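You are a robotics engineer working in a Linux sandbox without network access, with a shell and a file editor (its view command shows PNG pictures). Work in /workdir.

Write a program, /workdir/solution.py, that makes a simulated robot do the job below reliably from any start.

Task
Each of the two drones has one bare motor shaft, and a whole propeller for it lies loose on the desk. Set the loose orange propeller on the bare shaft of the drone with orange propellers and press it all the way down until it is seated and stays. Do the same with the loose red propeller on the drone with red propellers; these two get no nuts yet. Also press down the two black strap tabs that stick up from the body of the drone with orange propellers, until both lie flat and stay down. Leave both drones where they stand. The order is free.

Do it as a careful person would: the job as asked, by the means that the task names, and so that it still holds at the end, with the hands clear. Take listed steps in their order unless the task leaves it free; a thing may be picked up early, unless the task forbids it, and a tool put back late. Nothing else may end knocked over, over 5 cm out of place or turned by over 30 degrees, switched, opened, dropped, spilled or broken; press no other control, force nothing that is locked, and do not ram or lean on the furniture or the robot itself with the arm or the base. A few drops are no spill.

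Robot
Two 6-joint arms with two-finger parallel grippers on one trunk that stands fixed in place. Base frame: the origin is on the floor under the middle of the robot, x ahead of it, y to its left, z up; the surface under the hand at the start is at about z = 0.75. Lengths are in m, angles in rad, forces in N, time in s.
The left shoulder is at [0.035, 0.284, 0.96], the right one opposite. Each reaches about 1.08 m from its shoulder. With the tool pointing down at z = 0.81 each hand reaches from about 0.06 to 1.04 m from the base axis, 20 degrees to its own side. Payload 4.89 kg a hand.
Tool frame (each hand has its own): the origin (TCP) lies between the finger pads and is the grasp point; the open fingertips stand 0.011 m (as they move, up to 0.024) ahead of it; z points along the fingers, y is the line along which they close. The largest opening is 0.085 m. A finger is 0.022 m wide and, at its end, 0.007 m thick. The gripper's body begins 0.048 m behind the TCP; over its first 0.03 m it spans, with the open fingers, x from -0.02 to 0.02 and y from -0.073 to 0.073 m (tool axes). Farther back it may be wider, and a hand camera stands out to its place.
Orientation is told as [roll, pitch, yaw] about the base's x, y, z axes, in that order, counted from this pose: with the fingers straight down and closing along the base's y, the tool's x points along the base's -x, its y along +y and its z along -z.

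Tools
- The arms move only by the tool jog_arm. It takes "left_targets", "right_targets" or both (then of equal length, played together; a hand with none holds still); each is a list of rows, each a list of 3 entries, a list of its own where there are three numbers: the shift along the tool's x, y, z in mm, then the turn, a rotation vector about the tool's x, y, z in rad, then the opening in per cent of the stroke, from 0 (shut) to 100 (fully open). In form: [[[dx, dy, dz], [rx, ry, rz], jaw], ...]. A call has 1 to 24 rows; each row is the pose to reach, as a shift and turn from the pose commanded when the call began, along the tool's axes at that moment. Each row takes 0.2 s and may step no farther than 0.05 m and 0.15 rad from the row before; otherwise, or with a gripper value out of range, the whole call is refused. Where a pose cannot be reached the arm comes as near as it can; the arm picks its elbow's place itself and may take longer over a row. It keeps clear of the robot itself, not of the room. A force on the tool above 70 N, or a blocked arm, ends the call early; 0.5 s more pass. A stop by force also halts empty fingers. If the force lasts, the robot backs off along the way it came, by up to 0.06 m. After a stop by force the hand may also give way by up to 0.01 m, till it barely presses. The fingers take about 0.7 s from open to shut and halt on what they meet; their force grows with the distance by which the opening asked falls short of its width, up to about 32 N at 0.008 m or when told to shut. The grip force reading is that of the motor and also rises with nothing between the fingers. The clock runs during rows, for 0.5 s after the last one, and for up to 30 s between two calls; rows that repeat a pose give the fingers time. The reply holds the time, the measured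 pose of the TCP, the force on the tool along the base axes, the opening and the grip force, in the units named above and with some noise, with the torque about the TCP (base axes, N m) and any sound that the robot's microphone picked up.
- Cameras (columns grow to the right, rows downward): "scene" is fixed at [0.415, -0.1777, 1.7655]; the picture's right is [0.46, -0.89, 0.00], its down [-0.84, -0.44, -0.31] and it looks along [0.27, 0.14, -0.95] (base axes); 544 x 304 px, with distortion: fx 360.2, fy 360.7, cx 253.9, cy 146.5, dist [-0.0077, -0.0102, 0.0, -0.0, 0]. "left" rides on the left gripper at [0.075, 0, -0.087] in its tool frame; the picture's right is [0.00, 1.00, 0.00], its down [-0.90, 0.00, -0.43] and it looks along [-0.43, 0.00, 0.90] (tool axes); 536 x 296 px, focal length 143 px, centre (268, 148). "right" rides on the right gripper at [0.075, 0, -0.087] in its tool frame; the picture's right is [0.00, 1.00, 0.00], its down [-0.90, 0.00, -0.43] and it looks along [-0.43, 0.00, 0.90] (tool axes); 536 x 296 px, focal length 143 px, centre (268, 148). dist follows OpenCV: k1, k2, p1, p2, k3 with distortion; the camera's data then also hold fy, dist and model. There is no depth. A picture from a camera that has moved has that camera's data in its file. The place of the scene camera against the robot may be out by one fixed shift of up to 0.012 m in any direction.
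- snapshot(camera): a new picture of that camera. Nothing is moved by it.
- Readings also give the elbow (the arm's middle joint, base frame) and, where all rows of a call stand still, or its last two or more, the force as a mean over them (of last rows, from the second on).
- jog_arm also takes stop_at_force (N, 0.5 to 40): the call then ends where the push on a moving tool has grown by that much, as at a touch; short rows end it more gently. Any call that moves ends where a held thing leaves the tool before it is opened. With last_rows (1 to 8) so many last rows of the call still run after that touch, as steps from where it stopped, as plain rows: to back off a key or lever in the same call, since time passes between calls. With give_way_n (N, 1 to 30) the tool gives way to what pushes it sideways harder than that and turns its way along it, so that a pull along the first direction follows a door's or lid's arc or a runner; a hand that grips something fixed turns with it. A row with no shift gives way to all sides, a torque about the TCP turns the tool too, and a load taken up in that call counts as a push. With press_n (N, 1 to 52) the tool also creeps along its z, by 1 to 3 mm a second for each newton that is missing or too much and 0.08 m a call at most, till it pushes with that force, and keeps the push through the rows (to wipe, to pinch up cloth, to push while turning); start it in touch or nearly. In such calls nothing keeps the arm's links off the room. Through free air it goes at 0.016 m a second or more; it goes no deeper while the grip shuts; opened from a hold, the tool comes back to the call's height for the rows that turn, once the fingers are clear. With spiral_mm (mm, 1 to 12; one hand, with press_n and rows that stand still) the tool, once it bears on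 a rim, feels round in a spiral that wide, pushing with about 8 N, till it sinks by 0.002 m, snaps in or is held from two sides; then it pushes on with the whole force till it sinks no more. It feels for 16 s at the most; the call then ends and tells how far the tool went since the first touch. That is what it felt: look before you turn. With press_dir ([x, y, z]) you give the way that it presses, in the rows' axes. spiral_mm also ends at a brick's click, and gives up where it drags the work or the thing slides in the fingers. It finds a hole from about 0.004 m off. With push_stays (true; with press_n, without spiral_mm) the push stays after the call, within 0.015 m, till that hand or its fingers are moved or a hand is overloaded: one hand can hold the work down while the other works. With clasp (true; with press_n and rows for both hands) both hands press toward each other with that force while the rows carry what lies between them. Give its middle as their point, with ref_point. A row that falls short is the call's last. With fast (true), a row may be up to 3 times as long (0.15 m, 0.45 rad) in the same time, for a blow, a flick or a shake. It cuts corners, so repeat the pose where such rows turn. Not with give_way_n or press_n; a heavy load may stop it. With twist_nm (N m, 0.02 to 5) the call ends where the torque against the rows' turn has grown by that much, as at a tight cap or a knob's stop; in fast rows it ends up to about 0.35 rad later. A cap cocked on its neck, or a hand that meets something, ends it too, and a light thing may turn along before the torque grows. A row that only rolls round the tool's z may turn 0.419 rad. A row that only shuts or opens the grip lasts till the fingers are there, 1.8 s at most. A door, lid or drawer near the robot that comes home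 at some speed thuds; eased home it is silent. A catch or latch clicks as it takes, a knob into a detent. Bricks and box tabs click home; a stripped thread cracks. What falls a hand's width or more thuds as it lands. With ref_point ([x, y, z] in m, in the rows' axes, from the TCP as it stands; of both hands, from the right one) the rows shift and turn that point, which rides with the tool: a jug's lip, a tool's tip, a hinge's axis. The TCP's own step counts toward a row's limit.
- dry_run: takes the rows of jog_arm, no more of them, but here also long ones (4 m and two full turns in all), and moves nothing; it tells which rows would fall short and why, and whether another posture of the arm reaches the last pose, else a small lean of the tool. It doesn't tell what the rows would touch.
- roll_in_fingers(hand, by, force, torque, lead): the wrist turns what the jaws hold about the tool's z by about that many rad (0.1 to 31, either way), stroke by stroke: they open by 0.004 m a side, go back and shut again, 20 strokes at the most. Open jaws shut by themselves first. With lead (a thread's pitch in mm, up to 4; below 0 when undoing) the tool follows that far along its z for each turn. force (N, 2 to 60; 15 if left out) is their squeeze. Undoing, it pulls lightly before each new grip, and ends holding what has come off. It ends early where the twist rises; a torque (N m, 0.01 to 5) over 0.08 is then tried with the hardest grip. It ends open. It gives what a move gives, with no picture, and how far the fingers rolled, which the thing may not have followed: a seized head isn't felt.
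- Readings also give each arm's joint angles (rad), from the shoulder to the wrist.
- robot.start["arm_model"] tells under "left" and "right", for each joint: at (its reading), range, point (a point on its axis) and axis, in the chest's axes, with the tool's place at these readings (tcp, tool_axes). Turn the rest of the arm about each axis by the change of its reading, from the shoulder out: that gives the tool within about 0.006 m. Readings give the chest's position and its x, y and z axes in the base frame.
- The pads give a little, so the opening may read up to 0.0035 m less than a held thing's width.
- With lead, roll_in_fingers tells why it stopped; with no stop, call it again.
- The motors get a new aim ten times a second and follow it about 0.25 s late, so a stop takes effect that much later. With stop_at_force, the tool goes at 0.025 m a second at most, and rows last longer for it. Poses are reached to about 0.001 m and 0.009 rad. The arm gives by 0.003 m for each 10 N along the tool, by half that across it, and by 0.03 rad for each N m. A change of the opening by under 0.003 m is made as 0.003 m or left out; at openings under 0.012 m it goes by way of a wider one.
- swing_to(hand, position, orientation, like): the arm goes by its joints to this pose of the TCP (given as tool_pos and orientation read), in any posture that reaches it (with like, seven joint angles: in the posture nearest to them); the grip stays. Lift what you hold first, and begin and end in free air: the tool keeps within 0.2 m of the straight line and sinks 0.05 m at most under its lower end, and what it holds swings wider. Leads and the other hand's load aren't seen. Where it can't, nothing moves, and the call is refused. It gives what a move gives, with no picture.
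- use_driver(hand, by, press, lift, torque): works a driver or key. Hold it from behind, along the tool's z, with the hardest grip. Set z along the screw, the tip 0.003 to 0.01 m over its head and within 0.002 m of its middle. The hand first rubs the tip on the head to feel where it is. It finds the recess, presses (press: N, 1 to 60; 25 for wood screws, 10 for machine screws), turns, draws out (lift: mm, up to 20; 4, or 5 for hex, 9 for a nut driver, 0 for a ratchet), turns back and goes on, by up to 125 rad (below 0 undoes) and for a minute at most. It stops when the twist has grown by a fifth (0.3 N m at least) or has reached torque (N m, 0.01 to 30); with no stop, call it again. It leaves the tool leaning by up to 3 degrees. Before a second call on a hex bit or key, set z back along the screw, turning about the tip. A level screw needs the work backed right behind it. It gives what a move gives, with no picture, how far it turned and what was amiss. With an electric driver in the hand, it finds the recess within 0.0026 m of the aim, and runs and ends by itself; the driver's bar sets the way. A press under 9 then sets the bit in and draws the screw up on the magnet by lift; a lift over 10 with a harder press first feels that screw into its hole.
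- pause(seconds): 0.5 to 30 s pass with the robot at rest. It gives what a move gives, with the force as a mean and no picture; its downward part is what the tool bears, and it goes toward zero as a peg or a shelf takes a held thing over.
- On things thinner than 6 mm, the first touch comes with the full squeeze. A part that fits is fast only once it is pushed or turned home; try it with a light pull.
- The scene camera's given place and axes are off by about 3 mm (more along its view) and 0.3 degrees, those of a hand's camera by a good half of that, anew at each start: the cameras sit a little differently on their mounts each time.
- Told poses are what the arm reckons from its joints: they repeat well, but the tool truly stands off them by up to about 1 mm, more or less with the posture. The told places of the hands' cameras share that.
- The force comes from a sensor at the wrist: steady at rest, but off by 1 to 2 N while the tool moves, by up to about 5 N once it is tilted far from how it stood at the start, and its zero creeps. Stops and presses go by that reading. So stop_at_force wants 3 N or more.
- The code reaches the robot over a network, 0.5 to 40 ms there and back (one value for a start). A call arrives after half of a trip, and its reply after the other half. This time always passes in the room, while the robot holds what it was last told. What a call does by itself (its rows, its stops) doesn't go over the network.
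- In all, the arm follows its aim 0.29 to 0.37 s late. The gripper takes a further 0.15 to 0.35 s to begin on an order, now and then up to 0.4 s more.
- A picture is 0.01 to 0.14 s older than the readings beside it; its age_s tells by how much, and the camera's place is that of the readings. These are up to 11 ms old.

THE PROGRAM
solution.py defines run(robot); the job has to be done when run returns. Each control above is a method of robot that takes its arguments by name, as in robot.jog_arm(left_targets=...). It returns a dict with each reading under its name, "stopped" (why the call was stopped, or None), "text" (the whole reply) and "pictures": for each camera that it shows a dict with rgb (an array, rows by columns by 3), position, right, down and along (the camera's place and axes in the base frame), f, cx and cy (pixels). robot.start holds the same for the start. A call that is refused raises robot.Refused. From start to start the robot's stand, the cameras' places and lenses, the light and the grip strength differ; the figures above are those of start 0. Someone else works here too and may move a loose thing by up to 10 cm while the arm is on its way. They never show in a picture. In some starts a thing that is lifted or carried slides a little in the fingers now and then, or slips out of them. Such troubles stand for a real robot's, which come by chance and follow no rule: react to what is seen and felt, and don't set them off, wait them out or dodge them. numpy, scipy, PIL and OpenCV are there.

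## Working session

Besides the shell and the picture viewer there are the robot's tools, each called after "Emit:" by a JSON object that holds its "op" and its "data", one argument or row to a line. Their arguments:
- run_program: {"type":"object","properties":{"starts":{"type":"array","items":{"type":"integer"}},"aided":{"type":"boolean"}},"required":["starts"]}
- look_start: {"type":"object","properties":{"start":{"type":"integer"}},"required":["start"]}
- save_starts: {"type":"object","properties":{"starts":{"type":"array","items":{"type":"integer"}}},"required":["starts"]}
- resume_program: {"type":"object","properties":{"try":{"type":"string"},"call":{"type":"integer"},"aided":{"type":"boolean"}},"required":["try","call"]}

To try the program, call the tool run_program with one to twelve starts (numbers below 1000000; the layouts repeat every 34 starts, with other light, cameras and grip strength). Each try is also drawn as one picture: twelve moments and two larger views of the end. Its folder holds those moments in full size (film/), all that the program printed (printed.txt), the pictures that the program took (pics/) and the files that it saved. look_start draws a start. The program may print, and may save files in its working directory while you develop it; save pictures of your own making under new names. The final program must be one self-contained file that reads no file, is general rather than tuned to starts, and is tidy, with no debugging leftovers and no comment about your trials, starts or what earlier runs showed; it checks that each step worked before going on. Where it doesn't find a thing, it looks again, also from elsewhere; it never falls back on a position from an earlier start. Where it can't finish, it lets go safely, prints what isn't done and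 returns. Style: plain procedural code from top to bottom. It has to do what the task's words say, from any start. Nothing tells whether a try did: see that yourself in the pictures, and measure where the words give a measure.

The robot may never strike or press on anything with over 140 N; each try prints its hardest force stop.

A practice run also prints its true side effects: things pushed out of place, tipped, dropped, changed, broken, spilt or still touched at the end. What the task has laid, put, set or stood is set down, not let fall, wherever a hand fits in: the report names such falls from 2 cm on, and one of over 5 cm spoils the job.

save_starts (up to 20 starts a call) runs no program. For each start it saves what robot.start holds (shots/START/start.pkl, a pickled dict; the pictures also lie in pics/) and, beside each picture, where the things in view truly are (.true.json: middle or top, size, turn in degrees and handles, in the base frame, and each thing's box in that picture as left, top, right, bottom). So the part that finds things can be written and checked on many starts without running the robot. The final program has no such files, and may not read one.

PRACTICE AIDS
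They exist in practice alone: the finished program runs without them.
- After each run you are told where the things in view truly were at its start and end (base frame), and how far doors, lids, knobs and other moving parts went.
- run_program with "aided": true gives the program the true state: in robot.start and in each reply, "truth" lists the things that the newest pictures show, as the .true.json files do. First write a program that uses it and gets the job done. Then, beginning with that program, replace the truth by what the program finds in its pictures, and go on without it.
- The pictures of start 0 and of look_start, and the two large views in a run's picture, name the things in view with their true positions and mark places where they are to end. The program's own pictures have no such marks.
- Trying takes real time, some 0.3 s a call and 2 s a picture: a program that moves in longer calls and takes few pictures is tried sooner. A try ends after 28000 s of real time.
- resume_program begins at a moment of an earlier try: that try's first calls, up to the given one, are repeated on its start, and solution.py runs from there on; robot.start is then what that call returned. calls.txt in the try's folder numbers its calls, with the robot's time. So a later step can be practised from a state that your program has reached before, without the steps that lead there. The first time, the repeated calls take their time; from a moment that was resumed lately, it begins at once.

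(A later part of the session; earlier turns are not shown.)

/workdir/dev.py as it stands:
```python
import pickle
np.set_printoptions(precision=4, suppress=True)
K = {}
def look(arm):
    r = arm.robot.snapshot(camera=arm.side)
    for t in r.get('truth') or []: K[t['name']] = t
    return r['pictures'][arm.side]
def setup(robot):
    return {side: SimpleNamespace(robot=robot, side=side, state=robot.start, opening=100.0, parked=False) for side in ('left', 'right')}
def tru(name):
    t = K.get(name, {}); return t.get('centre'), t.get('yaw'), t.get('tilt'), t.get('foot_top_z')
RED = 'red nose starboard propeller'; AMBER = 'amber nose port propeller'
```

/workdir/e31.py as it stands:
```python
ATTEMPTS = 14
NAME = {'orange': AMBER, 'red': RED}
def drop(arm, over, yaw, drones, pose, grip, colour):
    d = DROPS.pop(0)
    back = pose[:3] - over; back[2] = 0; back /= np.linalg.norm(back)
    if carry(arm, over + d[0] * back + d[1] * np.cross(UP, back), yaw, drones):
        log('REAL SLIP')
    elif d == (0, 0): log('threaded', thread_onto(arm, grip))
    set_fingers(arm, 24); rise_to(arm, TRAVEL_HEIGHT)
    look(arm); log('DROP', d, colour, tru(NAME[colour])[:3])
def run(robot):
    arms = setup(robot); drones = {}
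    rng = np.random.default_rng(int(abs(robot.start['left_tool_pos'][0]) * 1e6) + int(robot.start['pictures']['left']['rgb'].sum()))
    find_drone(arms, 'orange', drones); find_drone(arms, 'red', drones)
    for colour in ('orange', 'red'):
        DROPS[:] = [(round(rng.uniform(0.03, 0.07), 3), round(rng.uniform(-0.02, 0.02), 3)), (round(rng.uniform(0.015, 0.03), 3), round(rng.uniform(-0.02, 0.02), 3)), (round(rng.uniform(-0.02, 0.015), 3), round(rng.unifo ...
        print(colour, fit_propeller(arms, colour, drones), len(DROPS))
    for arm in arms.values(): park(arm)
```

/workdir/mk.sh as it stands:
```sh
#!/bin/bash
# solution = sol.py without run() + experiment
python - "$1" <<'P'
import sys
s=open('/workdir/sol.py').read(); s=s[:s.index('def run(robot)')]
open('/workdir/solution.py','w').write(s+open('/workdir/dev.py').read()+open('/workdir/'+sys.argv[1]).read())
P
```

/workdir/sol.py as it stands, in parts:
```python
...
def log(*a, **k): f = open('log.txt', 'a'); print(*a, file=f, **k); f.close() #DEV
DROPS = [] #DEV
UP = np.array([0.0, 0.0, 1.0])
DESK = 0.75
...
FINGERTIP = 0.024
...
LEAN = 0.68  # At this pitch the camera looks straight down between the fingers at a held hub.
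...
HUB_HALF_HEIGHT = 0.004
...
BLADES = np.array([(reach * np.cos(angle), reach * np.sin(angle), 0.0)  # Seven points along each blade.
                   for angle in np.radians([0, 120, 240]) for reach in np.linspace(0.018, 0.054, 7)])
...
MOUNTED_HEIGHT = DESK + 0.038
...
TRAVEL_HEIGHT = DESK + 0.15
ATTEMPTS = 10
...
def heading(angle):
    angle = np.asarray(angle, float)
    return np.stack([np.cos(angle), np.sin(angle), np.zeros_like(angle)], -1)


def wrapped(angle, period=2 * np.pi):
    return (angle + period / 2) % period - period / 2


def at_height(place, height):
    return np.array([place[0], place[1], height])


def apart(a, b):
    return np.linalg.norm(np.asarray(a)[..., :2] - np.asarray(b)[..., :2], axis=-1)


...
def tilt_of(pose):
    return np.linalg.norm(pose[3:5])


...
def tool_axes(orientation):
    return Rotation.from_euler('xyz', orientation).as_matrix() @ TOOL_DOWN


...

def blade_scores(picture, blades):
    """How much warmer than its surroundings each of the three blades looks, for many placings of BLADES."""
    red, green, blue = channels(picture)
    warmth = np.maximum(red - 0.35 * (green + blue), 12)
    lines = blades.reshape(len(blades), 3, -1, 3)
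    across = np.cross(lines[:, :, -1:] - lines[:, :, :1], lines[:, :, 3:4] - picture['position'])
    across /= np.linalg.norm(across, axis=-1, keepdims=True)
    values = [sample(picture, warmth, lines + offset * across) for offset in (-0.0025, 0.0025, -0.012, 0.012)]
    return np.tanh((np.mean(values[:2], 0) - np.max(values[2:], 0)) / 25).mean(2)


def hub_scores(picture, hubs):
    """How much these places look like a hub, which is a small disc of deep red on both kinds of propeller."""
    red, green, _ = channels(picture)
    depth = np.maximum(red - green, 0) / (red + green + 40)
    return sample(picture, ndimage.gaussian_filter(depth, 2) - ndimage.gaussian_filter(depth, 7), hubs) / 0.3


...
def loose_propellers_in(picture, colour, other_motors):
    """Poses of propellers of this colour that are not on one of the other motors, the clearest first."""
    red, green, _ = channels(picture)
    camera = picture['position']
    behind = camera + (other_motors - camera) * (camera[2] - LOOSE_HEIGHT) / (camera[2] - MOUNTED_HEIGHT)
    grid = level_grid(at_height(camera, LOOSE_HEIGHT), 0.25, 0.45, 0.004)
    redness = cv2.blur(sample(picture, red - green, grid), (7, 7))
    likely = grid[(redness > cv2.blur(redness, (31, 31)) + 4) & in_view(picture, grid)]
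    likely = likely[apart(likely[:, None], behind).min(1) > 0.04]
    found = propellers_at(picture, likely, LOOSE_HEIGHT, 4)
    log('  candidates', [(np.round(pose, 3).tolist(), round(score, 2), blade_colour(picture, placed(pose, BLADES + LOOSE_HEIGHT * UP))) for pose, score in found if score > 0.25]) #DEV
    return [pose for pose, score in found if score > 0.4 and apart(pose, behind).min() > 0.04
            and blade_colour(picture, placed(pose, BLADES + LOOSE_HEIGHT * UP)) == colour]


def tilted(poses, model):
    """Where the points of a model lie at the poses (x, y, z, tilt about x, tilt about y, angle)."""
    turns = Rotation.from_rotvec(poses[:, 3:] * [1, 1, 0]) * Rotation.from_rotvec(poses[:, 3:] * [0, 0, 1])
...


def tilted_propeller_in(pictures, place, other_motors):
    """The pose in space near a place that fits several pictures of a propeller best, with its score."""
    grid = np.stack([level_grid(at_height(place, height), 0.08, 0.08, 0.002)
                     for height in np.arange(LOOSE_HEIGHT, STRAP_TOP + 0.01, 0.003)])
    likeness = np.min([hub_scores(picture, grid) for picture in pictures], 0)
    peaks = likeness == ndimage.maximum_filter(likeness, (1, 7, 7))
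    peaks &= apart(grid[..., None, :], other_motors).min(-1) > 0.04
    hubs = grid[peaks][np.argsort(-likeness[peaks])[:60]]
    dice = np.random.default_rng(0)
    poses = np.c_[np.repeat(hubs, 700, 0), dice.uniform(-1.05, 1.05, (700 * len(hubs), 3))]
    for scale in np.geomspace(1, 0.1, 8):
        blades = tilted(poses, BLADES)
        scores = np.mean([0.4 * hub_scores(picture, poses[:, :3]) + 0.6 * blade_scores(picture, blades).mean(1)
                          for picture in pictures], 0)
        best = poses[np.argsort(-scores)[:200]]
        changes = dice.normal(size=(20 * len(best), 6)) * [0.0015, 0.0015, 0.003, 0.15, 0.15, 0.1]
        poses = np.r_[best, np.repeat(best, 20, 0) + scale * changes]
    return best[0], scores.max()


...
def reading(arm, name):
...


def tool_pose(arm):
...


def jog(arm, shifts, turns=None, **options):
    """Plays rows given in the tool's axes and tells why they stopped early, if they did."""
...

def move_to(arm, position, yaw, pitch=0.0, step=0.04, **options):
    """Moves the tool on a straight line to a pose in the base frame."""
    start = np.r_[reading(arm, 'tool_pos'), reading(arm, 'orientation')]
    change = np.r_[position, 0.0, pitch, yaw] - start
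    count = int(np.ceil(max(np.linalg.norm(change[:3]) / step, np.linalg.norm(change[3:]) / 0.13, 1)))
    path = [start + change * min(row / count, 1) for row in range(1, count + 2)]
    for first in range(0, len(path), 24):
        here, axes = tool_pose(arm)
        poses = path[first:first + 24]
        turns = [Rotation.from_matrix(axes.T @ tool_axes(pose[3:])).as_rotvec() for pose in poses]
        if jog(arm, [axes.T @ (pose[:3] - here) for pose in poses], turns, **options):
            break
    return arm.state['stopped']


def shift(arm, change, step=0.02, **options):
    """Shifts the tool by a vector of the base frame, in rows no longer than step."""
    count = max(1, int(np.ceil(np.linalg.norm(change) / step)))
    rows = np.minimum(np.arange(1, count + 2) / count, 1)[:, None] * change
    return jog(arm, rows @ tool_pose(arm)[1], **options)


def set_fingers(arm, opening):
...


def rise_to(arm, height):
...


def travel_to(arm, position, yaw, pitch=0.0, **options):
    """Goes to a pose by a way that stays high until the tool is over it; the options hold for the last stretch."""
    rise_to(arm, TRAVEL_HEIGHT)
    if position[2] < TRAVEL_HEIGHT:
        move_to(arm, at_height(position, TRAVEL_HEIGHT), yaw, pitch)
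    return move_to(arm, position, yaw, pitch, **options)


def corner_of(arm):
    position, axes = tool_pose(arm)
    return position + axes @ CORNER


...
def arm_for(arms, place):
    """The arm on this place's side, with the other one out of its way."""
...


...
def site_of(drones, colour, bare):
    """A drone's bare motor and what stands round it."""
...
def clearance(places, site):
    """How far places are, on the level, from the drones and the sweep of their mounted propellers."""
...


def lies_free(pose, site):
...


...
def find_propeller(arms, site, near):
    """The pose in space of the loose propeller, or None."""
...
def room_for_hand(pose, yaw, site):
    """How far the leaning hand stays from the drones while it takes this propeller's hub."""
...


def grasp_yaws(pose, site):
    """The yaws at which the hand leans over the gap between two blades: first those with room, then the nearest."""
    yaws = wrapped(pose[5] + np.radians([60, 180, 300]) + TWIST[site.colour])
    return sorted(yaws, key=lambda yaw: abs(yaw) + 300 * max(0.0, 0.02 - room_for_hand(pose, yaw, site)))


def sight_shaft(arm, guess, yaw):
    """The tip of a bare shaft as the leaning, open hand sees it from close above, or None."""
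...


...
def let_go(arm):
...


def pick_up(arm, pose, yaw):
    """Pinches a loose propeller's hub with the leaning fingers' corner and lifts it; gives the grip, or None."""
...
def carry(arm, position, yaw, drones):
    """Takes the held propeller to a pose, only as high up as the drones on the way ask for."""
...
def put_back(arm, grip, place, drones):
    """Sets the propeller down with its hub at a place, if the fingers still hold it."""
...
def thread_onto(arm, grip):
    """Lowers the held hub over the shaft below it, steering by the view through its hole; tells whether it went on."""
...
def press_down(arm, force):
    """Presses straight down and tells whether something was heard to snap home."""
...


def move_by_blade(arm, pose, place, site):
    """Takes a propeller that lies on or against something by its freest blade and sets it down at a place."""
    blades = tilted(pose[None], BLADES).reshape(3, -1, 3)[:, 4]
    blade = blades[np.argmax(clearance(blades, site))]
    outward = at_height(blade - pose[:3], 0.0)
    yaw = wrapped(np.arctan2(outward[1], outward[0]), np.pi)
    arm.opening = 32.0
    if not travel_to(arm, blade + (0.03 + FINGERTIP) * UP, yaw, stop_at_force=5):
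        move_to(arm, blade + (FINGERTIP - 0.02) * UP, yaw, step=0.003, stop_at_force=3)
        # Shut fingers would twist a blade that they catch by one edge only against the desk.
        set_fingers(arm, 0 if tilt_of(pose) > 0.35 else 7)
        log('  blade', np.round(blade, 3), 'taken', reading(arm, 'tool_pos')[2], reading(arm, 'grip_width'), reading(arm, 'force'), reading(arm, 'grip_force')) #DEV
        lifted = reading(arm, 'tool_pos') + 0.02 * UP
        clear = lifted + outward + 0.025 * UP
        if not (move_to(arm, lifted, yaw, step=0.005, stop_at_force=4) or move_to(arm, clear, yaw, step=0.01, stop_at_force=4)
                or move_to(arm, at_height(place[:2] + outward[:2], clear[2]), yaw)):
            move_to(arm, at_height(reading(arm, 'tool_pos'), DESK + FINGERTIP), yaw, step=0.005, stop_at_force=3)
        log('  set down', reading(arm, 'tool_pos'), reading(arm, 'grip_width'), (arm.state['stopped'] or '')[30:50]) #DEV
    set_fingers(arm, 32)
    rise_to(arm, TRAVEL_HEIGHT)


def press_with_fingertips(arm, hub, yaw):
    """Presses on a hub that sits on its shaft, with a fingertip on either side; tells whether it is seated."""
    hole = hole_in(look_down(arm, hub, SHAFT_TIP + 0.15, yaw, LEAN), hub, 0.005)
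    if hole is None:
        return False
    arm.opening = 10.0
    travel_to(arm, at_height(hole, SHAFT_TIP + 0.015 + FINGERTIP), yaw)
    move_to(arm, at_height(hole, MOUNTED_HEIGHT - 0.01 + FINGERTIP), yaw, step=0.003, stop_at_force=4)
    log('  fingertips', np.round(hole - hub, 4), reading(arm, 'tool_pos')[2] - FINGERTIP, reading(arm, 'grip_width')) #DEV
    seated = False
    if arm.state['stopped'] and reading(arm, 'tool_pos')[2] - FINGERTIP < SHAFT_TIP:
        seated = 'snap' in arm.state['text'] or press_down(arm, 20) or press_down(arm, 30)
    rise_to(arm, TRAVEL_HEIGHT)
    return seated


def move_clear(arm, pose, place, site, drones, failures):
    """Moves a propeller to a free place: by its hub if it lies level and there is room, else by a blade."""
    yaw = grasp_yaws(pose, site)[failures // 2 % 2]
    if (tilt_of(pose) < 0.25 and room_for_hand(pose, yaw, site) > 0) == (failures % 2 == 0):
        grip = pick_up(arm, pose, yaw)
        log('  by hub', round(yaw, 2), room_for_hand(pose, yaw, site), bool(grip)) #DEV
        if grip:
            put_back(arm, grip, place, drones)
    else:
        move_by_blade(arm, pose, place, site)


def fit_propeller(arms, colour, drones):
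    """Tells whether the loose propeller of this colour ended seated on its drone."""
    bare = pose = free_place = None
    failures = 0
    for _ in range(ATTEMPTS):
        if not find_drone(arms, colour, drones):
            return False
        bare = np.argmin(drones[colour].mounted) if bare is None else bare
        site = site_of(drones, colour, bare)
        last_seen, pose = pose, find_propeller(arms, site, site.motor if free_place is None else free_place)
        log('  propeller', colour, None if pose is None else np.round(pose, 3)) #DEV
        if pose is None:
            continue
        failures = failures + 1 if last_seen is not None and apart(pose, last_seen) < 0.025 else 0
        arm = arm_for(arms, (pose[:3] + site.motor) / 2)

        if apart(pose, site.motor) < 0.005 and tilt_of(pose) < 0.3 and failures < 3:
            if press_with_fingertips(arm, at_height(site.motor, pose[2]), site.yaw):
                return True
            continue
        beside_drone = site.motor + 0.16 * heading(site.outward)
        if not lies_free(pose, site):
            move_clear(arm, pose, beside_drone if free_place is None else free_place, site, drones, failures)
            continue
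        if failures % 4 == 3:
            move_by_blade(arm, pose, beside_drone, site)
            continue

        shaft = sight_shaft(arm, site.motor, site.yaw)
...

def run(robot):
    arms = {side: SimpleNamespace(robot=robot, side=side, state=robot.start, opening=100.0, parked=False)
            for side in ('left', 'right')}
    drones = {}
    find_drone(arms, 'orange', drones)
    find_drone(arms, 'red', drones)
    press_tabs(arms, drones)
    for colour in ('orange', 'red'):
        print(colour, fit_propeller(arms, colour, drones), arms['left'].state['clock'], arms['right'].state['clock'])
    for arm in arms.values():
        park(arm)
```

```bash
cd /workdir && grep -E "drone \[|DROP|blade" runs/038_start2/log.txt | cut -c1-100 | sed -n '3,40p'; echo; grep -E "drone \[|DROP|blade|by hub" runs/038_start3/log.txt | cut -c1-100 | sed -n '17,32p'
```

```text
  drone [ 0.8233 -0.1271 -0.167 ] [0.03 0.96 0.96 0.82]
DROP (0.059, 0.003) orange ([0.747, -0.28, 0.757], -97.0, 1)
  drone [ 0.8234 -0.1273 -0.1708] [0.03 0.97 0.97 0.86]
  drone [ 0.8232 -0.1276 -0.1708] [0.02 0.96 0.97 0.82]
DROP (0.024, 0.019) orange ([0.759, -0.246, 0.767], -90.0, 26)
  drone [ 0.8236 -0.127  -0.1708] [0.11 0.97 0.97 0.84]
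  blade [ 0.754 -0.272  0.769] taken 0.7778 0.0014 [ 0.4 -1.2  2.6] 36.1
  drone [ 0.8229 -0.1274 -0.197 ] [0.04 0.97 0.96 0.83]
DROP (0.012, -0.003) orange ([0.728, -0.248, 0.762], -102.0, 14)
  drone [ 0.8227 -0.1263 -0.1933] [-0.    0.96  0.94  0.83]
  blade [ 0.723 -0.27   0.746] taken 0.7794 0.0014 [ 0.9 -1.5  4.5] 36.5
  drone [ 0.8078 -0.1234 -0.6221] [0.03 0.4  0.95 0.97]
DROP (0, 0) orange ([0.692, -0.17, 0.789], -123.0, 0)
  drone [ 0.8072 -0.1229 -0.6334] [0.79 0.43 0.97 0.98]
  drone [ 0.8188  0.11   -0.1445] [0.81 0.09 0.02 0.5 ]
  drone [ 0.8178  0.1089 -0.1783] [0.81 0.09 0.01 0.48]
DROP (0.054, 0.001) red ([0.781, 0.297, 0.758], -105.0, 12)
  drone [ 0.8183  0.1094 -0.1708] [0.82 0.16 0.02 0.49]
  blade [0.824 0.325 0.75 ] taken 0.7805 0.005 [-0.1  1.   8.2] 33.5
  drone [ 0.8077  0.1072 -0.1633] [0.81 0.03 0.7  0.55]
  blade [ 0.881 -0.015  0.813] taken 0.8361 0.0 [-0.4  0.3  0.3] 32.6
  drone [ 0.8076  0.1074 -0.1595] [0.82 0.13 0.78 0.51]
  drone [ 0.8103  0.1075 -0.1595] [0.42 0.1  0.22 0.85]
  drone [ 0.8079  0.1074 -0.1633] [0.83 0.04 0.65 0.52]

  drone [ 0.7774 -0.1285 -0.1858] [0.99 1.   0.99 0.98]
  drone [ 0.7697  0.1074 -0.1595] [0.84 0.22 0.74 0.53]
DROP (0.035, -0.01) red ([0.726, 0.231, 0.757], -57.0, 2)
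  drone [ 0.7704  0.1075 -0.1595] [0.86 0.38 0.72 0.58]
  by hub 2.67 0.0003001409965069906 True
  drone [ 0.7698  0.1077 -0.0985] [0.84 0.17 0.83 0.57]
DROP (0.026, -0.001) red ([0.71, 0.222, 0.758], -58.0, 3)
  drone [ 0.7704  0.1075 -0.0985] [0.84 0.67 0.75 0.57]
  blade [0.721 0.274 0.752] taken 0.7785 0.0077 [-1.1  1.5  7.5] 19.3
  drone [ 0.7617  0.1389 -0.212 ] [0.75 0.11 0.69 0.89]
  drone [ 0.7617  0.1393 -0.2083] [0.81 0.12 0.76 0.93]
  drone [ 0.7622  0.1389 -0.2093] [0.8  0.13 0.74 0.04]
  drone [ 0.7615  0.1393 -0.2093] [0.78 0.12 0.7  0.05]
  blade [0.723 0.418 0.756] taken 0.7761 0.0077 [-1.3  0.8  6.6] 19.9
  drone [ 0.7619  0.1392 -0.2093] [0.81 0.13 0.73 0.06]
  drone [ 0.7618  0.1394 -0.212 ] [0.81 0.11 0.73 0.93]
```

```bash
cd /workdir && python - <<'E'
s=open('sol.py').read()
def rep(a,b,new):
    global s
    i=s.index(a); j=s.index(b,i); s=s[:i]+new+s[j:]
s=s.replace("def blade_scores(picture, blades):","def blade_scores(picture, blades, coldest=-255):")
s=s.replace("warmth = np.maximum(red - 0.35 * (green + blue), 12)","warmth = np.maximum(red - 0.35 * (green + blue), coldest)")
s=s.replace("np.max(values[2:], 0)) / 25)","np.max(values[2:], 0)) / 27)")
s=s.replace('''        scores = np.mean([0.4 * hub_scores(picture, poses[:, :3]) + 0.6 * blade_scores(picture, blades).mean(1)
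''','''        # Nothing counts as colder than black here, or a drone's arm on the green mat would pass for a blade.
        scores = np.mean([0.4 * hub_scores(picture, poses[:, :3]) + 0.6 * blade_scores(picture, blades, 12).mean(1)
''')
s=s.replace("if score > 0.4 and apart(pose, behind).min() > 0.04","if score > 0.45 and apart(pose, behind).min() > 0.04")
rep('def move_to','def shift','''def move_to(arm, position, yaw, pitch=0.0, step=0.04, **options):
    """Moves the tool on a straight line to a pose in the base frame and tells why it did not get there, if so."""
    for _ in range(4):
        here, axes = tool_pose(arm)
        start = np.r_[here, reading(arm, 'orientation')]
        change = np.r_[position, 0.0, pitch, yaw] - start
        count = int(np.ceil(max(np.linalg.norm(change[:3]) / step, np.linalg.norm(change[3:]) / 0.115, 1)))
        poses = [start + change * min(row / count, 1) for row in range(1, min(count + 1, 24) + 1)]
        turns = [Rotation.from_matrix(axes.T @ tool_axes(pose[3:])).as_rotvec() for pose in poses]
        if jog(arm, [axes.T @ (pose[:3] - here) for pose in poses], turns, **options):
            return arm.state['stopped']
        if count < 24:
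            break
    if np.linalg.norm(reading(arm, 'tool_pos') - position) > 0.006: log('  SHORT', position, yaw, reading(arm, 'tool_pos')) #DEV
    return 'fell short' if np.linalg.norm(reading(arm, 'tool_pos') - position) > 0.006 else None


''')
rep('def travel_to','def corner_of','''def travel_to(arm, position, yaw, pitch=0.0, **options):
    """Goes to a pose by a way that stays high until the tool is over it; the options hold for the last stretch."""
    rise_to(arm, TRAVEL_HEIGHT)
    trouble = move_to(arm, at_height(position, TRAVEL_HEIGHT), yaw, pitch) if position[2] < TRAVEL_HEIGHT else None
    return trouble or move_to(arm, position, yaw, pitch, **options)


''')
s=s.replace('''    return sorted(yaws, key=lambda yaw: abs(yaw) + 300''','''    return sorted(yaws[abs(yaws) < 2.7], key=lambda yaw: abs(yaw) + 300''')
rep('def move_by_blade','def press_with_fingertips','''def freest_blade(pose, site):
    """The outer part of the blade that is best to get at, and the level direction in which it points."""
    blades = tilted(pose[None], BLADES).reshape(3, -1, 3)[:, -2]
    ways = (blades - pose[:3]) * [1, 1, 0]
    ways /= np.linalg.norm(ways, axis=1, keepdims=True)
    best = np.argmax(np.minimum(clearance(blades, site), 0.03) + 0.012 * ways @ heading(site.outward) - 0.3 * blades[:, 2])
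    return blades[best], ways[best]


def slide_by_blade(arm, blade, way):
    """Sets the shut fingers lightly on a low blade and draws the propeller along the desk the way it points."""
    yaw = wrapped(np.arctan2(way[1], way[0]), np.pi)
    arm.opening = 0.0
    if not travel_to(arm, blade + (0.025 + FINGERTIP) * UP, yaw, stop_at_force=4):
        move_to(arm, at_height(blade, DESK + FINGERTIP - 0.003), yaw, step=0.003, stop_at_force=3)
        log('  slide', np.round(blade, 3), 'tip', reading(arm, 'tool_pos')[2] - FINGERTIP, reading(arm, 'force')) #DEV
        shift(arm, 0.045 * way, 0.004, press_n=3)
        log('  slid', reading(arm, 'tool_pos') - FINGERTIP * UP, reading(arm, 'force'), arm.state['stopped']) #DEV
    rise_to(arm, TRAVEL_HEIGHT)


def lift_by_blade(arm, hub, blade, way, place):
    """Pinches a blade of a propeller that lies on top of something and sets the propeller down at a place."""
    yaw = wrapped(np.arctan2(way[1], way[0]), np.pi)
    arm.opening = 32.0
    if not travel_to(arm, blade + (0.025 + FINGERTIP) * UP, yaw, stop_at_force=4):
        move_to(arm, blade + (FINGERTIP - 0.016) * UP, yaw, step=0.003, stop_at_force=3)
        set_fingers(arm, 8)
        log('  blade', np.round(blade, 3), 'taken', reading(arm, 'tool_pos')[2], reading(arm, 'grip_width'), reading(arm, 'force'), reading(arm, 'grip_force')) #DEV
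        lifted = reading(arm, 'tool_pos') + 0.03 * UP
        above = at_height(place[:2] + (blade - hub)[:2], lifted[2] + 0.02)
        if not (move_to(arm, lifted, yaw, step=0.005, stop_at_force=3) or move_to(arm, above, yaw, step=0.01, stop_at_force=3)):
            move_to(arm, at_height(above, DESK + FINGERTIP), yaw, step=0.005, stop_at_force=3)
        log('  set down', reading(arm, 'tool_pos'), reading(arm, 'grip_width'), (arm.state['stopped'] or '')[30:50]) #DEV
        set_fingers(arm, 32)
    rise_to(arm, TRAVEL_HEIGHT)


''')
rep('def move_clear','def run(','''def move_clear(arm, pose, place, site, drones, failures):
    """Moves a propeller toward a free place, in the gentlest way that has not yet failed."""
    yaw = grasp_yaws(pose, site)[0]
    blade, way = freest_blade(pose, site)
    if tilt_of(pose) < 0.25 and room_for_hand(pose, yaw, site) > 0.006 and failures % 2 == 0:
        grip = pick_up(arm, pose, yaw)
        log('  by hub', round(yaw, 2), round(room_for_hand(pose, yaw, site), 3), bool(grip)) #DEV
        if grip:
            put_back(arm, grip, place, drones)
    elif pose[2] < MOUNTED_HEIGHT and blade[2] < DESK + 0.028 and failures < 3:
        slide_by_blade(arm, blade, way)
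    else:
        lift_by_blade(arm, pose[:3], blade, way, place)


def fit_propeller(arms, colour, drones):
    """Tells whether the loose propeller of this colour ended seated on its drone."""
    bare = pose = free_place = None
    failures = 0
    for _ in range(ATTEMPTS):
        if not find_drone(arms, colour, drones):
            return False
        if free_place is None:
            bare = np.argmin(drones[colour].mounted)
        site = site_of(drones, colour, bare)
        last_seen, pose = pose, find_propeller(arms, site, site.motor if free_place is None else free_place)
        log('  propeller', colour, None if pose is None else np.round(pose, 3)) #DEV
        if pose is None:
            continue
        failures = failures + 1 if last_seen is not None and apart(pose, last_seen) < 0.015 else 0
        arm = arm_for(arms, (pose[:3] + site.motor) / 2)

        if apart(pose, site.motor) < 0.005 and tilt_of(pose) < 0.3 and failures < 3:
            if press_with_fingertips(arm, at_height(site.motor, pose[2]), site.yaw):
                return True
            continue
        if not lies_free(pose, site):
            place = site.motor + 0.16 * heading(site.outward) if free_place is None else free_place
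            move_clear(arm, pose, place, site, drones, failures)
            continue
        if failures % 4 == 3:
            slide_by_blade(arm, *freest_blade(pose, site))
            continue

        shaft = sight_shaft(arm, site.motor, site.yaw)
        grip = shaft is not None and pick_up(arm, pose, grasp_yaws(pose, site)[failures // 2 % 2])
        if not grip:
            continue
        free_place = pose if free_place is None else free_place
        over_shaft = shaft + (0.007 + HUB_HALF_HEIGHT) * UP - tool_axes([0, LEAN, site.yaw]) @ grip.hole
        if DROPS: drop(arm, over_shaft, site.yaw, drones, pose, grip, colour); continue #DEV
        if carry(arm, over_shaft, site.yaw, drones) or not thread_onto(arm, grip):
            put_back(arm, grip, free_place, drones)
            continue
        seated = press_down(arm, 20) or press_down(arm, 30)
        let_go(arm)
        if seated:
            return True
    return False


''')
open('sol.py','w').write(s)
e=open('e31.py').read()
e=e.replace("ATTEMPTS = 14","ATTEMPTS = 20")
e=e.replace("(round(rng.uniform(0.03, 0.07), 3), round(rng.uniform(-0.02, 0.02), 3))","(round(rng.uniform(0.025, 0.04), 3), round(rng.uniform(-0.02, 0.02), 3))")
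e=e.replace(", (0, 0)]",", (0.001, 0.0005)]")
e=e.replace("def run(robot):","""_fd = find_drone
def find_drone(arms, colour, drones):
    old = drones[colour].pose if colour in drones else None
    d = _fd(arms, colour, drones)
    if d and old is not None and (apart(d.pose, old) > 0.004 or abs(d.pose[2] - old[2]) > 0.05): log('  DRONE MOVED', np.round(d.pose - old, 3))
    return d
def run(robot):""")
open('e31.py','w').write(e)
E
./mk.sh e31.py
```

```text
(no output)
```

Emit:
{"op": "run_program", "data": {
  "starts": [2,3],
  "aided": true
}}

```text
start 2: the program ran to its end; ended at 1426 s after 795 calls; force stops 0; side effects: none; picture: runs/039_start2/film.png
truly, at the start (base frame, m): amber drone nose port motor middle [0.745, -0.205, 0.776], turned to -0.0 degrees (shut 0.0, open 360.0); red drone nose starboard motor middle [0.765, 0.209, 0.776], turned to 0.0 degrees (shut 0.0, open 360.0); amber drone nose strap tab middle [0.839, -0.075, 0.808], turned to 70.0 degrees (shut 0.0, open 70.0); amber drone tail strap tab middle [0.864, -0.201, 0.817], turned to 70.0 degrees (shut 0.0, open 70.0); amber nose port propeller middle [0.75, -0.396, 0.757], turned -90.0 degrees; red drone nose strap tab middle [0.827, 0.147, 0.796], turned to -0.0 degrees (shut 0.0, open 70.0); red drone nose battery strap middle [0.822, 0.122, 0.79], slid to -0.0 (shut -0.003, open 0.003); red nose port propeller middle [0.74, 0.019, 0.786], turned -89.0 degrees; amber drone nose battery strap middle [0.831, -0.13, 0.797], slid to -0.0 (shut -0.003, open 0.003); red drone nose port motor middle [0.736, 0.031, 0.775], turned to 0.3 degrees (shut 0.0, open 360.0); red-propeller drone middle [0.817, 0.109, 0.777], turned -99.0 degrees; amber-propeller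 drone middle [0.825, -0.126, 0.777], turned -99.0 degrees; red drone tail battery strap middle [0.861, 0.09, 0.792], slid to -0.0 (shut -0.003, open 0.003); amber tail port propeller middle [0.868, -0.221, 0.788], turned -90.0 degrees; red drone tail strap tab middle [0.857, 0.065, 0.797], turned to -0.0 degrees (shut 0.0, open 70.0); red nose starboard propeller middle [0.763, 0.371, 0.754], turned -90.0 degrees
truly, at the end (base frame, m): amber drone nose port motor middle [0.714, -0.167, 0.776], turned to 2.6 degrees (shut 0.0, open 360.0); red drone nose starboard motor middle [0.761, 0.203, 0.776], turned to 16.7 degrees (shut 0.0, open 360.0); amber drone nose strap tab middle [0.849, -0.078, 0.808], turned to 70.0 degrees (shut 0.0, open 70.0); amber drone tail strap tab middle [0.827, -0.205, 0.817], turned to 70.0 degrees (shut 0.0, open 70.0); drone video goggles middle [0.793, -0.592, 0.801], turned -20.0 degrees; red nose starboard propeller middle [0.743, 0.226, 0.774], turned -74.0 degrees; amber nose port propeller middle [0.694, -0.214, 0.759], turned -105.0 degrees; amber tail port propeller middle [0.824, -0.225, 0.788], turned -111.0 degrees; padded pouch middle [0.92, -0.378, 0.77]; tied strap bundle middle [0.879, 0.248, 0.77], turned -89.0 degrees
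truly, parts that move: amber drone nose port motor turns from 0 (shut) to 360 (open) degrees: -0 at the start, -0.9 to 3.1 on the way, 2.6 at the end; red drone nose starboard motor turns from 0 (shut) to 360 (open) degrees: 0 at the start, -4.5 to 16.9 on the way, 16.7 at the end; amber drone nose strap tab turns from 0 (shut) to 70 (open) degrees: 70 at the start, 70 to 70 on the way, 70 at the end; amber drone tail strap tab turns from 0 (shut) to 70 (open) degrees: 70 at the start, 70 to 70 on the way, 70 at the end; red drone nose strap tab turns from 0 (shut) to 70 (open) degrees: -0 at the start, -0 to -0 on the way, -0 at the end; red drone nose battery strap slides from -3 (shut) to 3 (open) mm: -0 at the start, -0.2 to -0 on the way, -0.2 at the end; amber drone nose battery strap slides from -3 (shut) to 3 (open) mm: -0 at the start, -0 to -0 on the way, -0 at the end; red drone nose port motor turns from 0 (shut) to 360 (open) degrees: 0.3 at the start, 0.3 to 0.8 on the way, 0.8 at the end
orange False 1
red False 0

start 3: the program ran to its end; ended at 1389 s after 724 calls; force stops 0; side effects: red drone prop1 tipped; amber drone prop2 tipped; picture: runs/039_start3/film.png
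truly, at the start (base frame, m): amber drone nose port motor middle [0.695, -0.205, 0.776], turned to -0.0 degrees (shut 0.0, open 360.0); red drone nose starboard motor middle [0.715, 0.209, 0.776], turned to 0.0 degrees (shut 0.0, open 360.0); amber drone nose strap tab middle [0.789, -0.075, 0.808], turned to 70.0 degrees (shut 0.0, open 70.0); amber drone tail strap tab middle [0.814, -0.201, 0.817], turned to 70.0 degrees (shut 0.0, open 70.0); red drone nose strap tab middle [0.777, 0.147, 0.796], turned to -0.0 degrees (shut 0.0, open 70.0); red drone nose battery strap middle [0.772, 0.122, 0.79], slid to -0.0 (shut -0.003, open 0.003); red-propeller drone middle [0.767, 0.109, 0.777], turned -99.0 degrees; red tail starboard propeller middle [0.844, 0.199, 0.786], turned -90.0 degrees; tied strap bundle middle [0.831, 0.247, 0.77], turned -88.0 degrees; red drone tail starboard motor middle [0.847, 0.187, 0.776], turned to -0.3 degrees (shut 0.0, open 360.0); red drone tail battery strap middle [0.811, 0.09, 0.792], slid to -0.0 (shut -0.003, open 0.003); red nose starboard propeller middle [0.713, 0.371, 0.754], turned -90.0 degrees; red nose port propeller middle [0.69, 0.019, 0.786], turned -89.0 degrees; red drone tail strap tab middle [0.807, 0.065, 0.797], turned to -0.0 degrees (shut 0.0, open 70.0); red drone nose port motor middle [0.686, 0.031, 0.775], turned to 0.3 degrees (shut 0.0, open 360.0); red drone power socket middle [0.865, 0.099, 0.807], turned to 8.0 degrees (shut -15.0, open 45.0)
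truly, at the end (base frame, m): amber drone nose port motor middle [0.698, -0.21, 0.776], turned to 6.8 degrees (shut 0.0, open 360.0); red drone nose starboard motor middle [0.712, 0.206, 0.776], turned to 4.3 degrees (shut 0.0, open 360.0); amber drone nose strap tab middle [0.784, -0.074, 0.808], turned to 70.0 degrees (shut 0.0, open 70.0); amber drone tail strap tab middle [0.817, -0.198, 0.817], turned to 70.0 degrees (shut 0.0, open 70.0); drone video goggles middle [0.743, -0.592, 0.801], turned -20.0 degrees; amber nose port propeller middle [0.716, -0.232, 0.765], turned -133.0 degrees; padded pouch middle [0.87, -0.378, 0.77]; red nose starboard propeller middle [0.746, 0.194, 0.766], turned -113.0 degrees; tied strap bundle middle [0.826, 0.25, 0.77], turned -89.0 degrees; amber tail port propeller middle [0.822, -0.218, 0.788], turned -85.0 degrees; yellow battery black lead middle [0.893, 0.498, 0.758]; yellow battery red lead middle [0.901, 0.499, 0.762]; amber drone tail port motor middle [0.831, -0.224, 0.776], turned to 0.9 degrees (shut 0.0, open 360.0); yellow battery plug middle [0.899, 0.424, 0.754], turned -180.0 degrees; red drone nose strap tab middle [0.775, 0.146, 0.796], turned to -0.0 degrees (shut 0.0, open 70.0); yellow battery middle [0.895, 0.6, 0.768], turned -90.0 degrees
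truly, parts that move: amber drone nose port motor turns from 0 (shut) to 360 (open) degrees: -0 at the start, -9.3 to 8.4 on the way, 6.8 at the end; red drone nose starboard motor turns from 0 (shut) to 360 (open) degrees: 0 at the start, 0 to 4.3 on the way, 4.3 at the end; amber drone nose strap tab turns from 0 (shut) to 70 (open) degrees: 70 at the start, 70 to 70 on the way, 70 at the end; amber drone tail strap tab turns from 0 (shut) to 70 (open) degrees: 70 at the start, 70 to 70 on the way, 70 at the end; red drone nose strap tab turns from 0 (shut) to 70 (open) degrees: -0 at the start, -0 to -0 on the way, -0 at the end; red drone nose battery strap slides from -3 (shut) to 3 (open) mm: -0 at the start, -0.1 to -0 on the way, -0.1 at the end; red drone tail starboard motor turns from 0 (shut) to 360 (open) degrees: -0.3 at the start, -0.4 to 1.2 on the way, 0.6 at the end; red drone tail battery strap slides from -3 (shut) to 3 (open) mm: -0 at the start, -0 to -0 on the way, 0 at the end
orange False 0
red False 0
```

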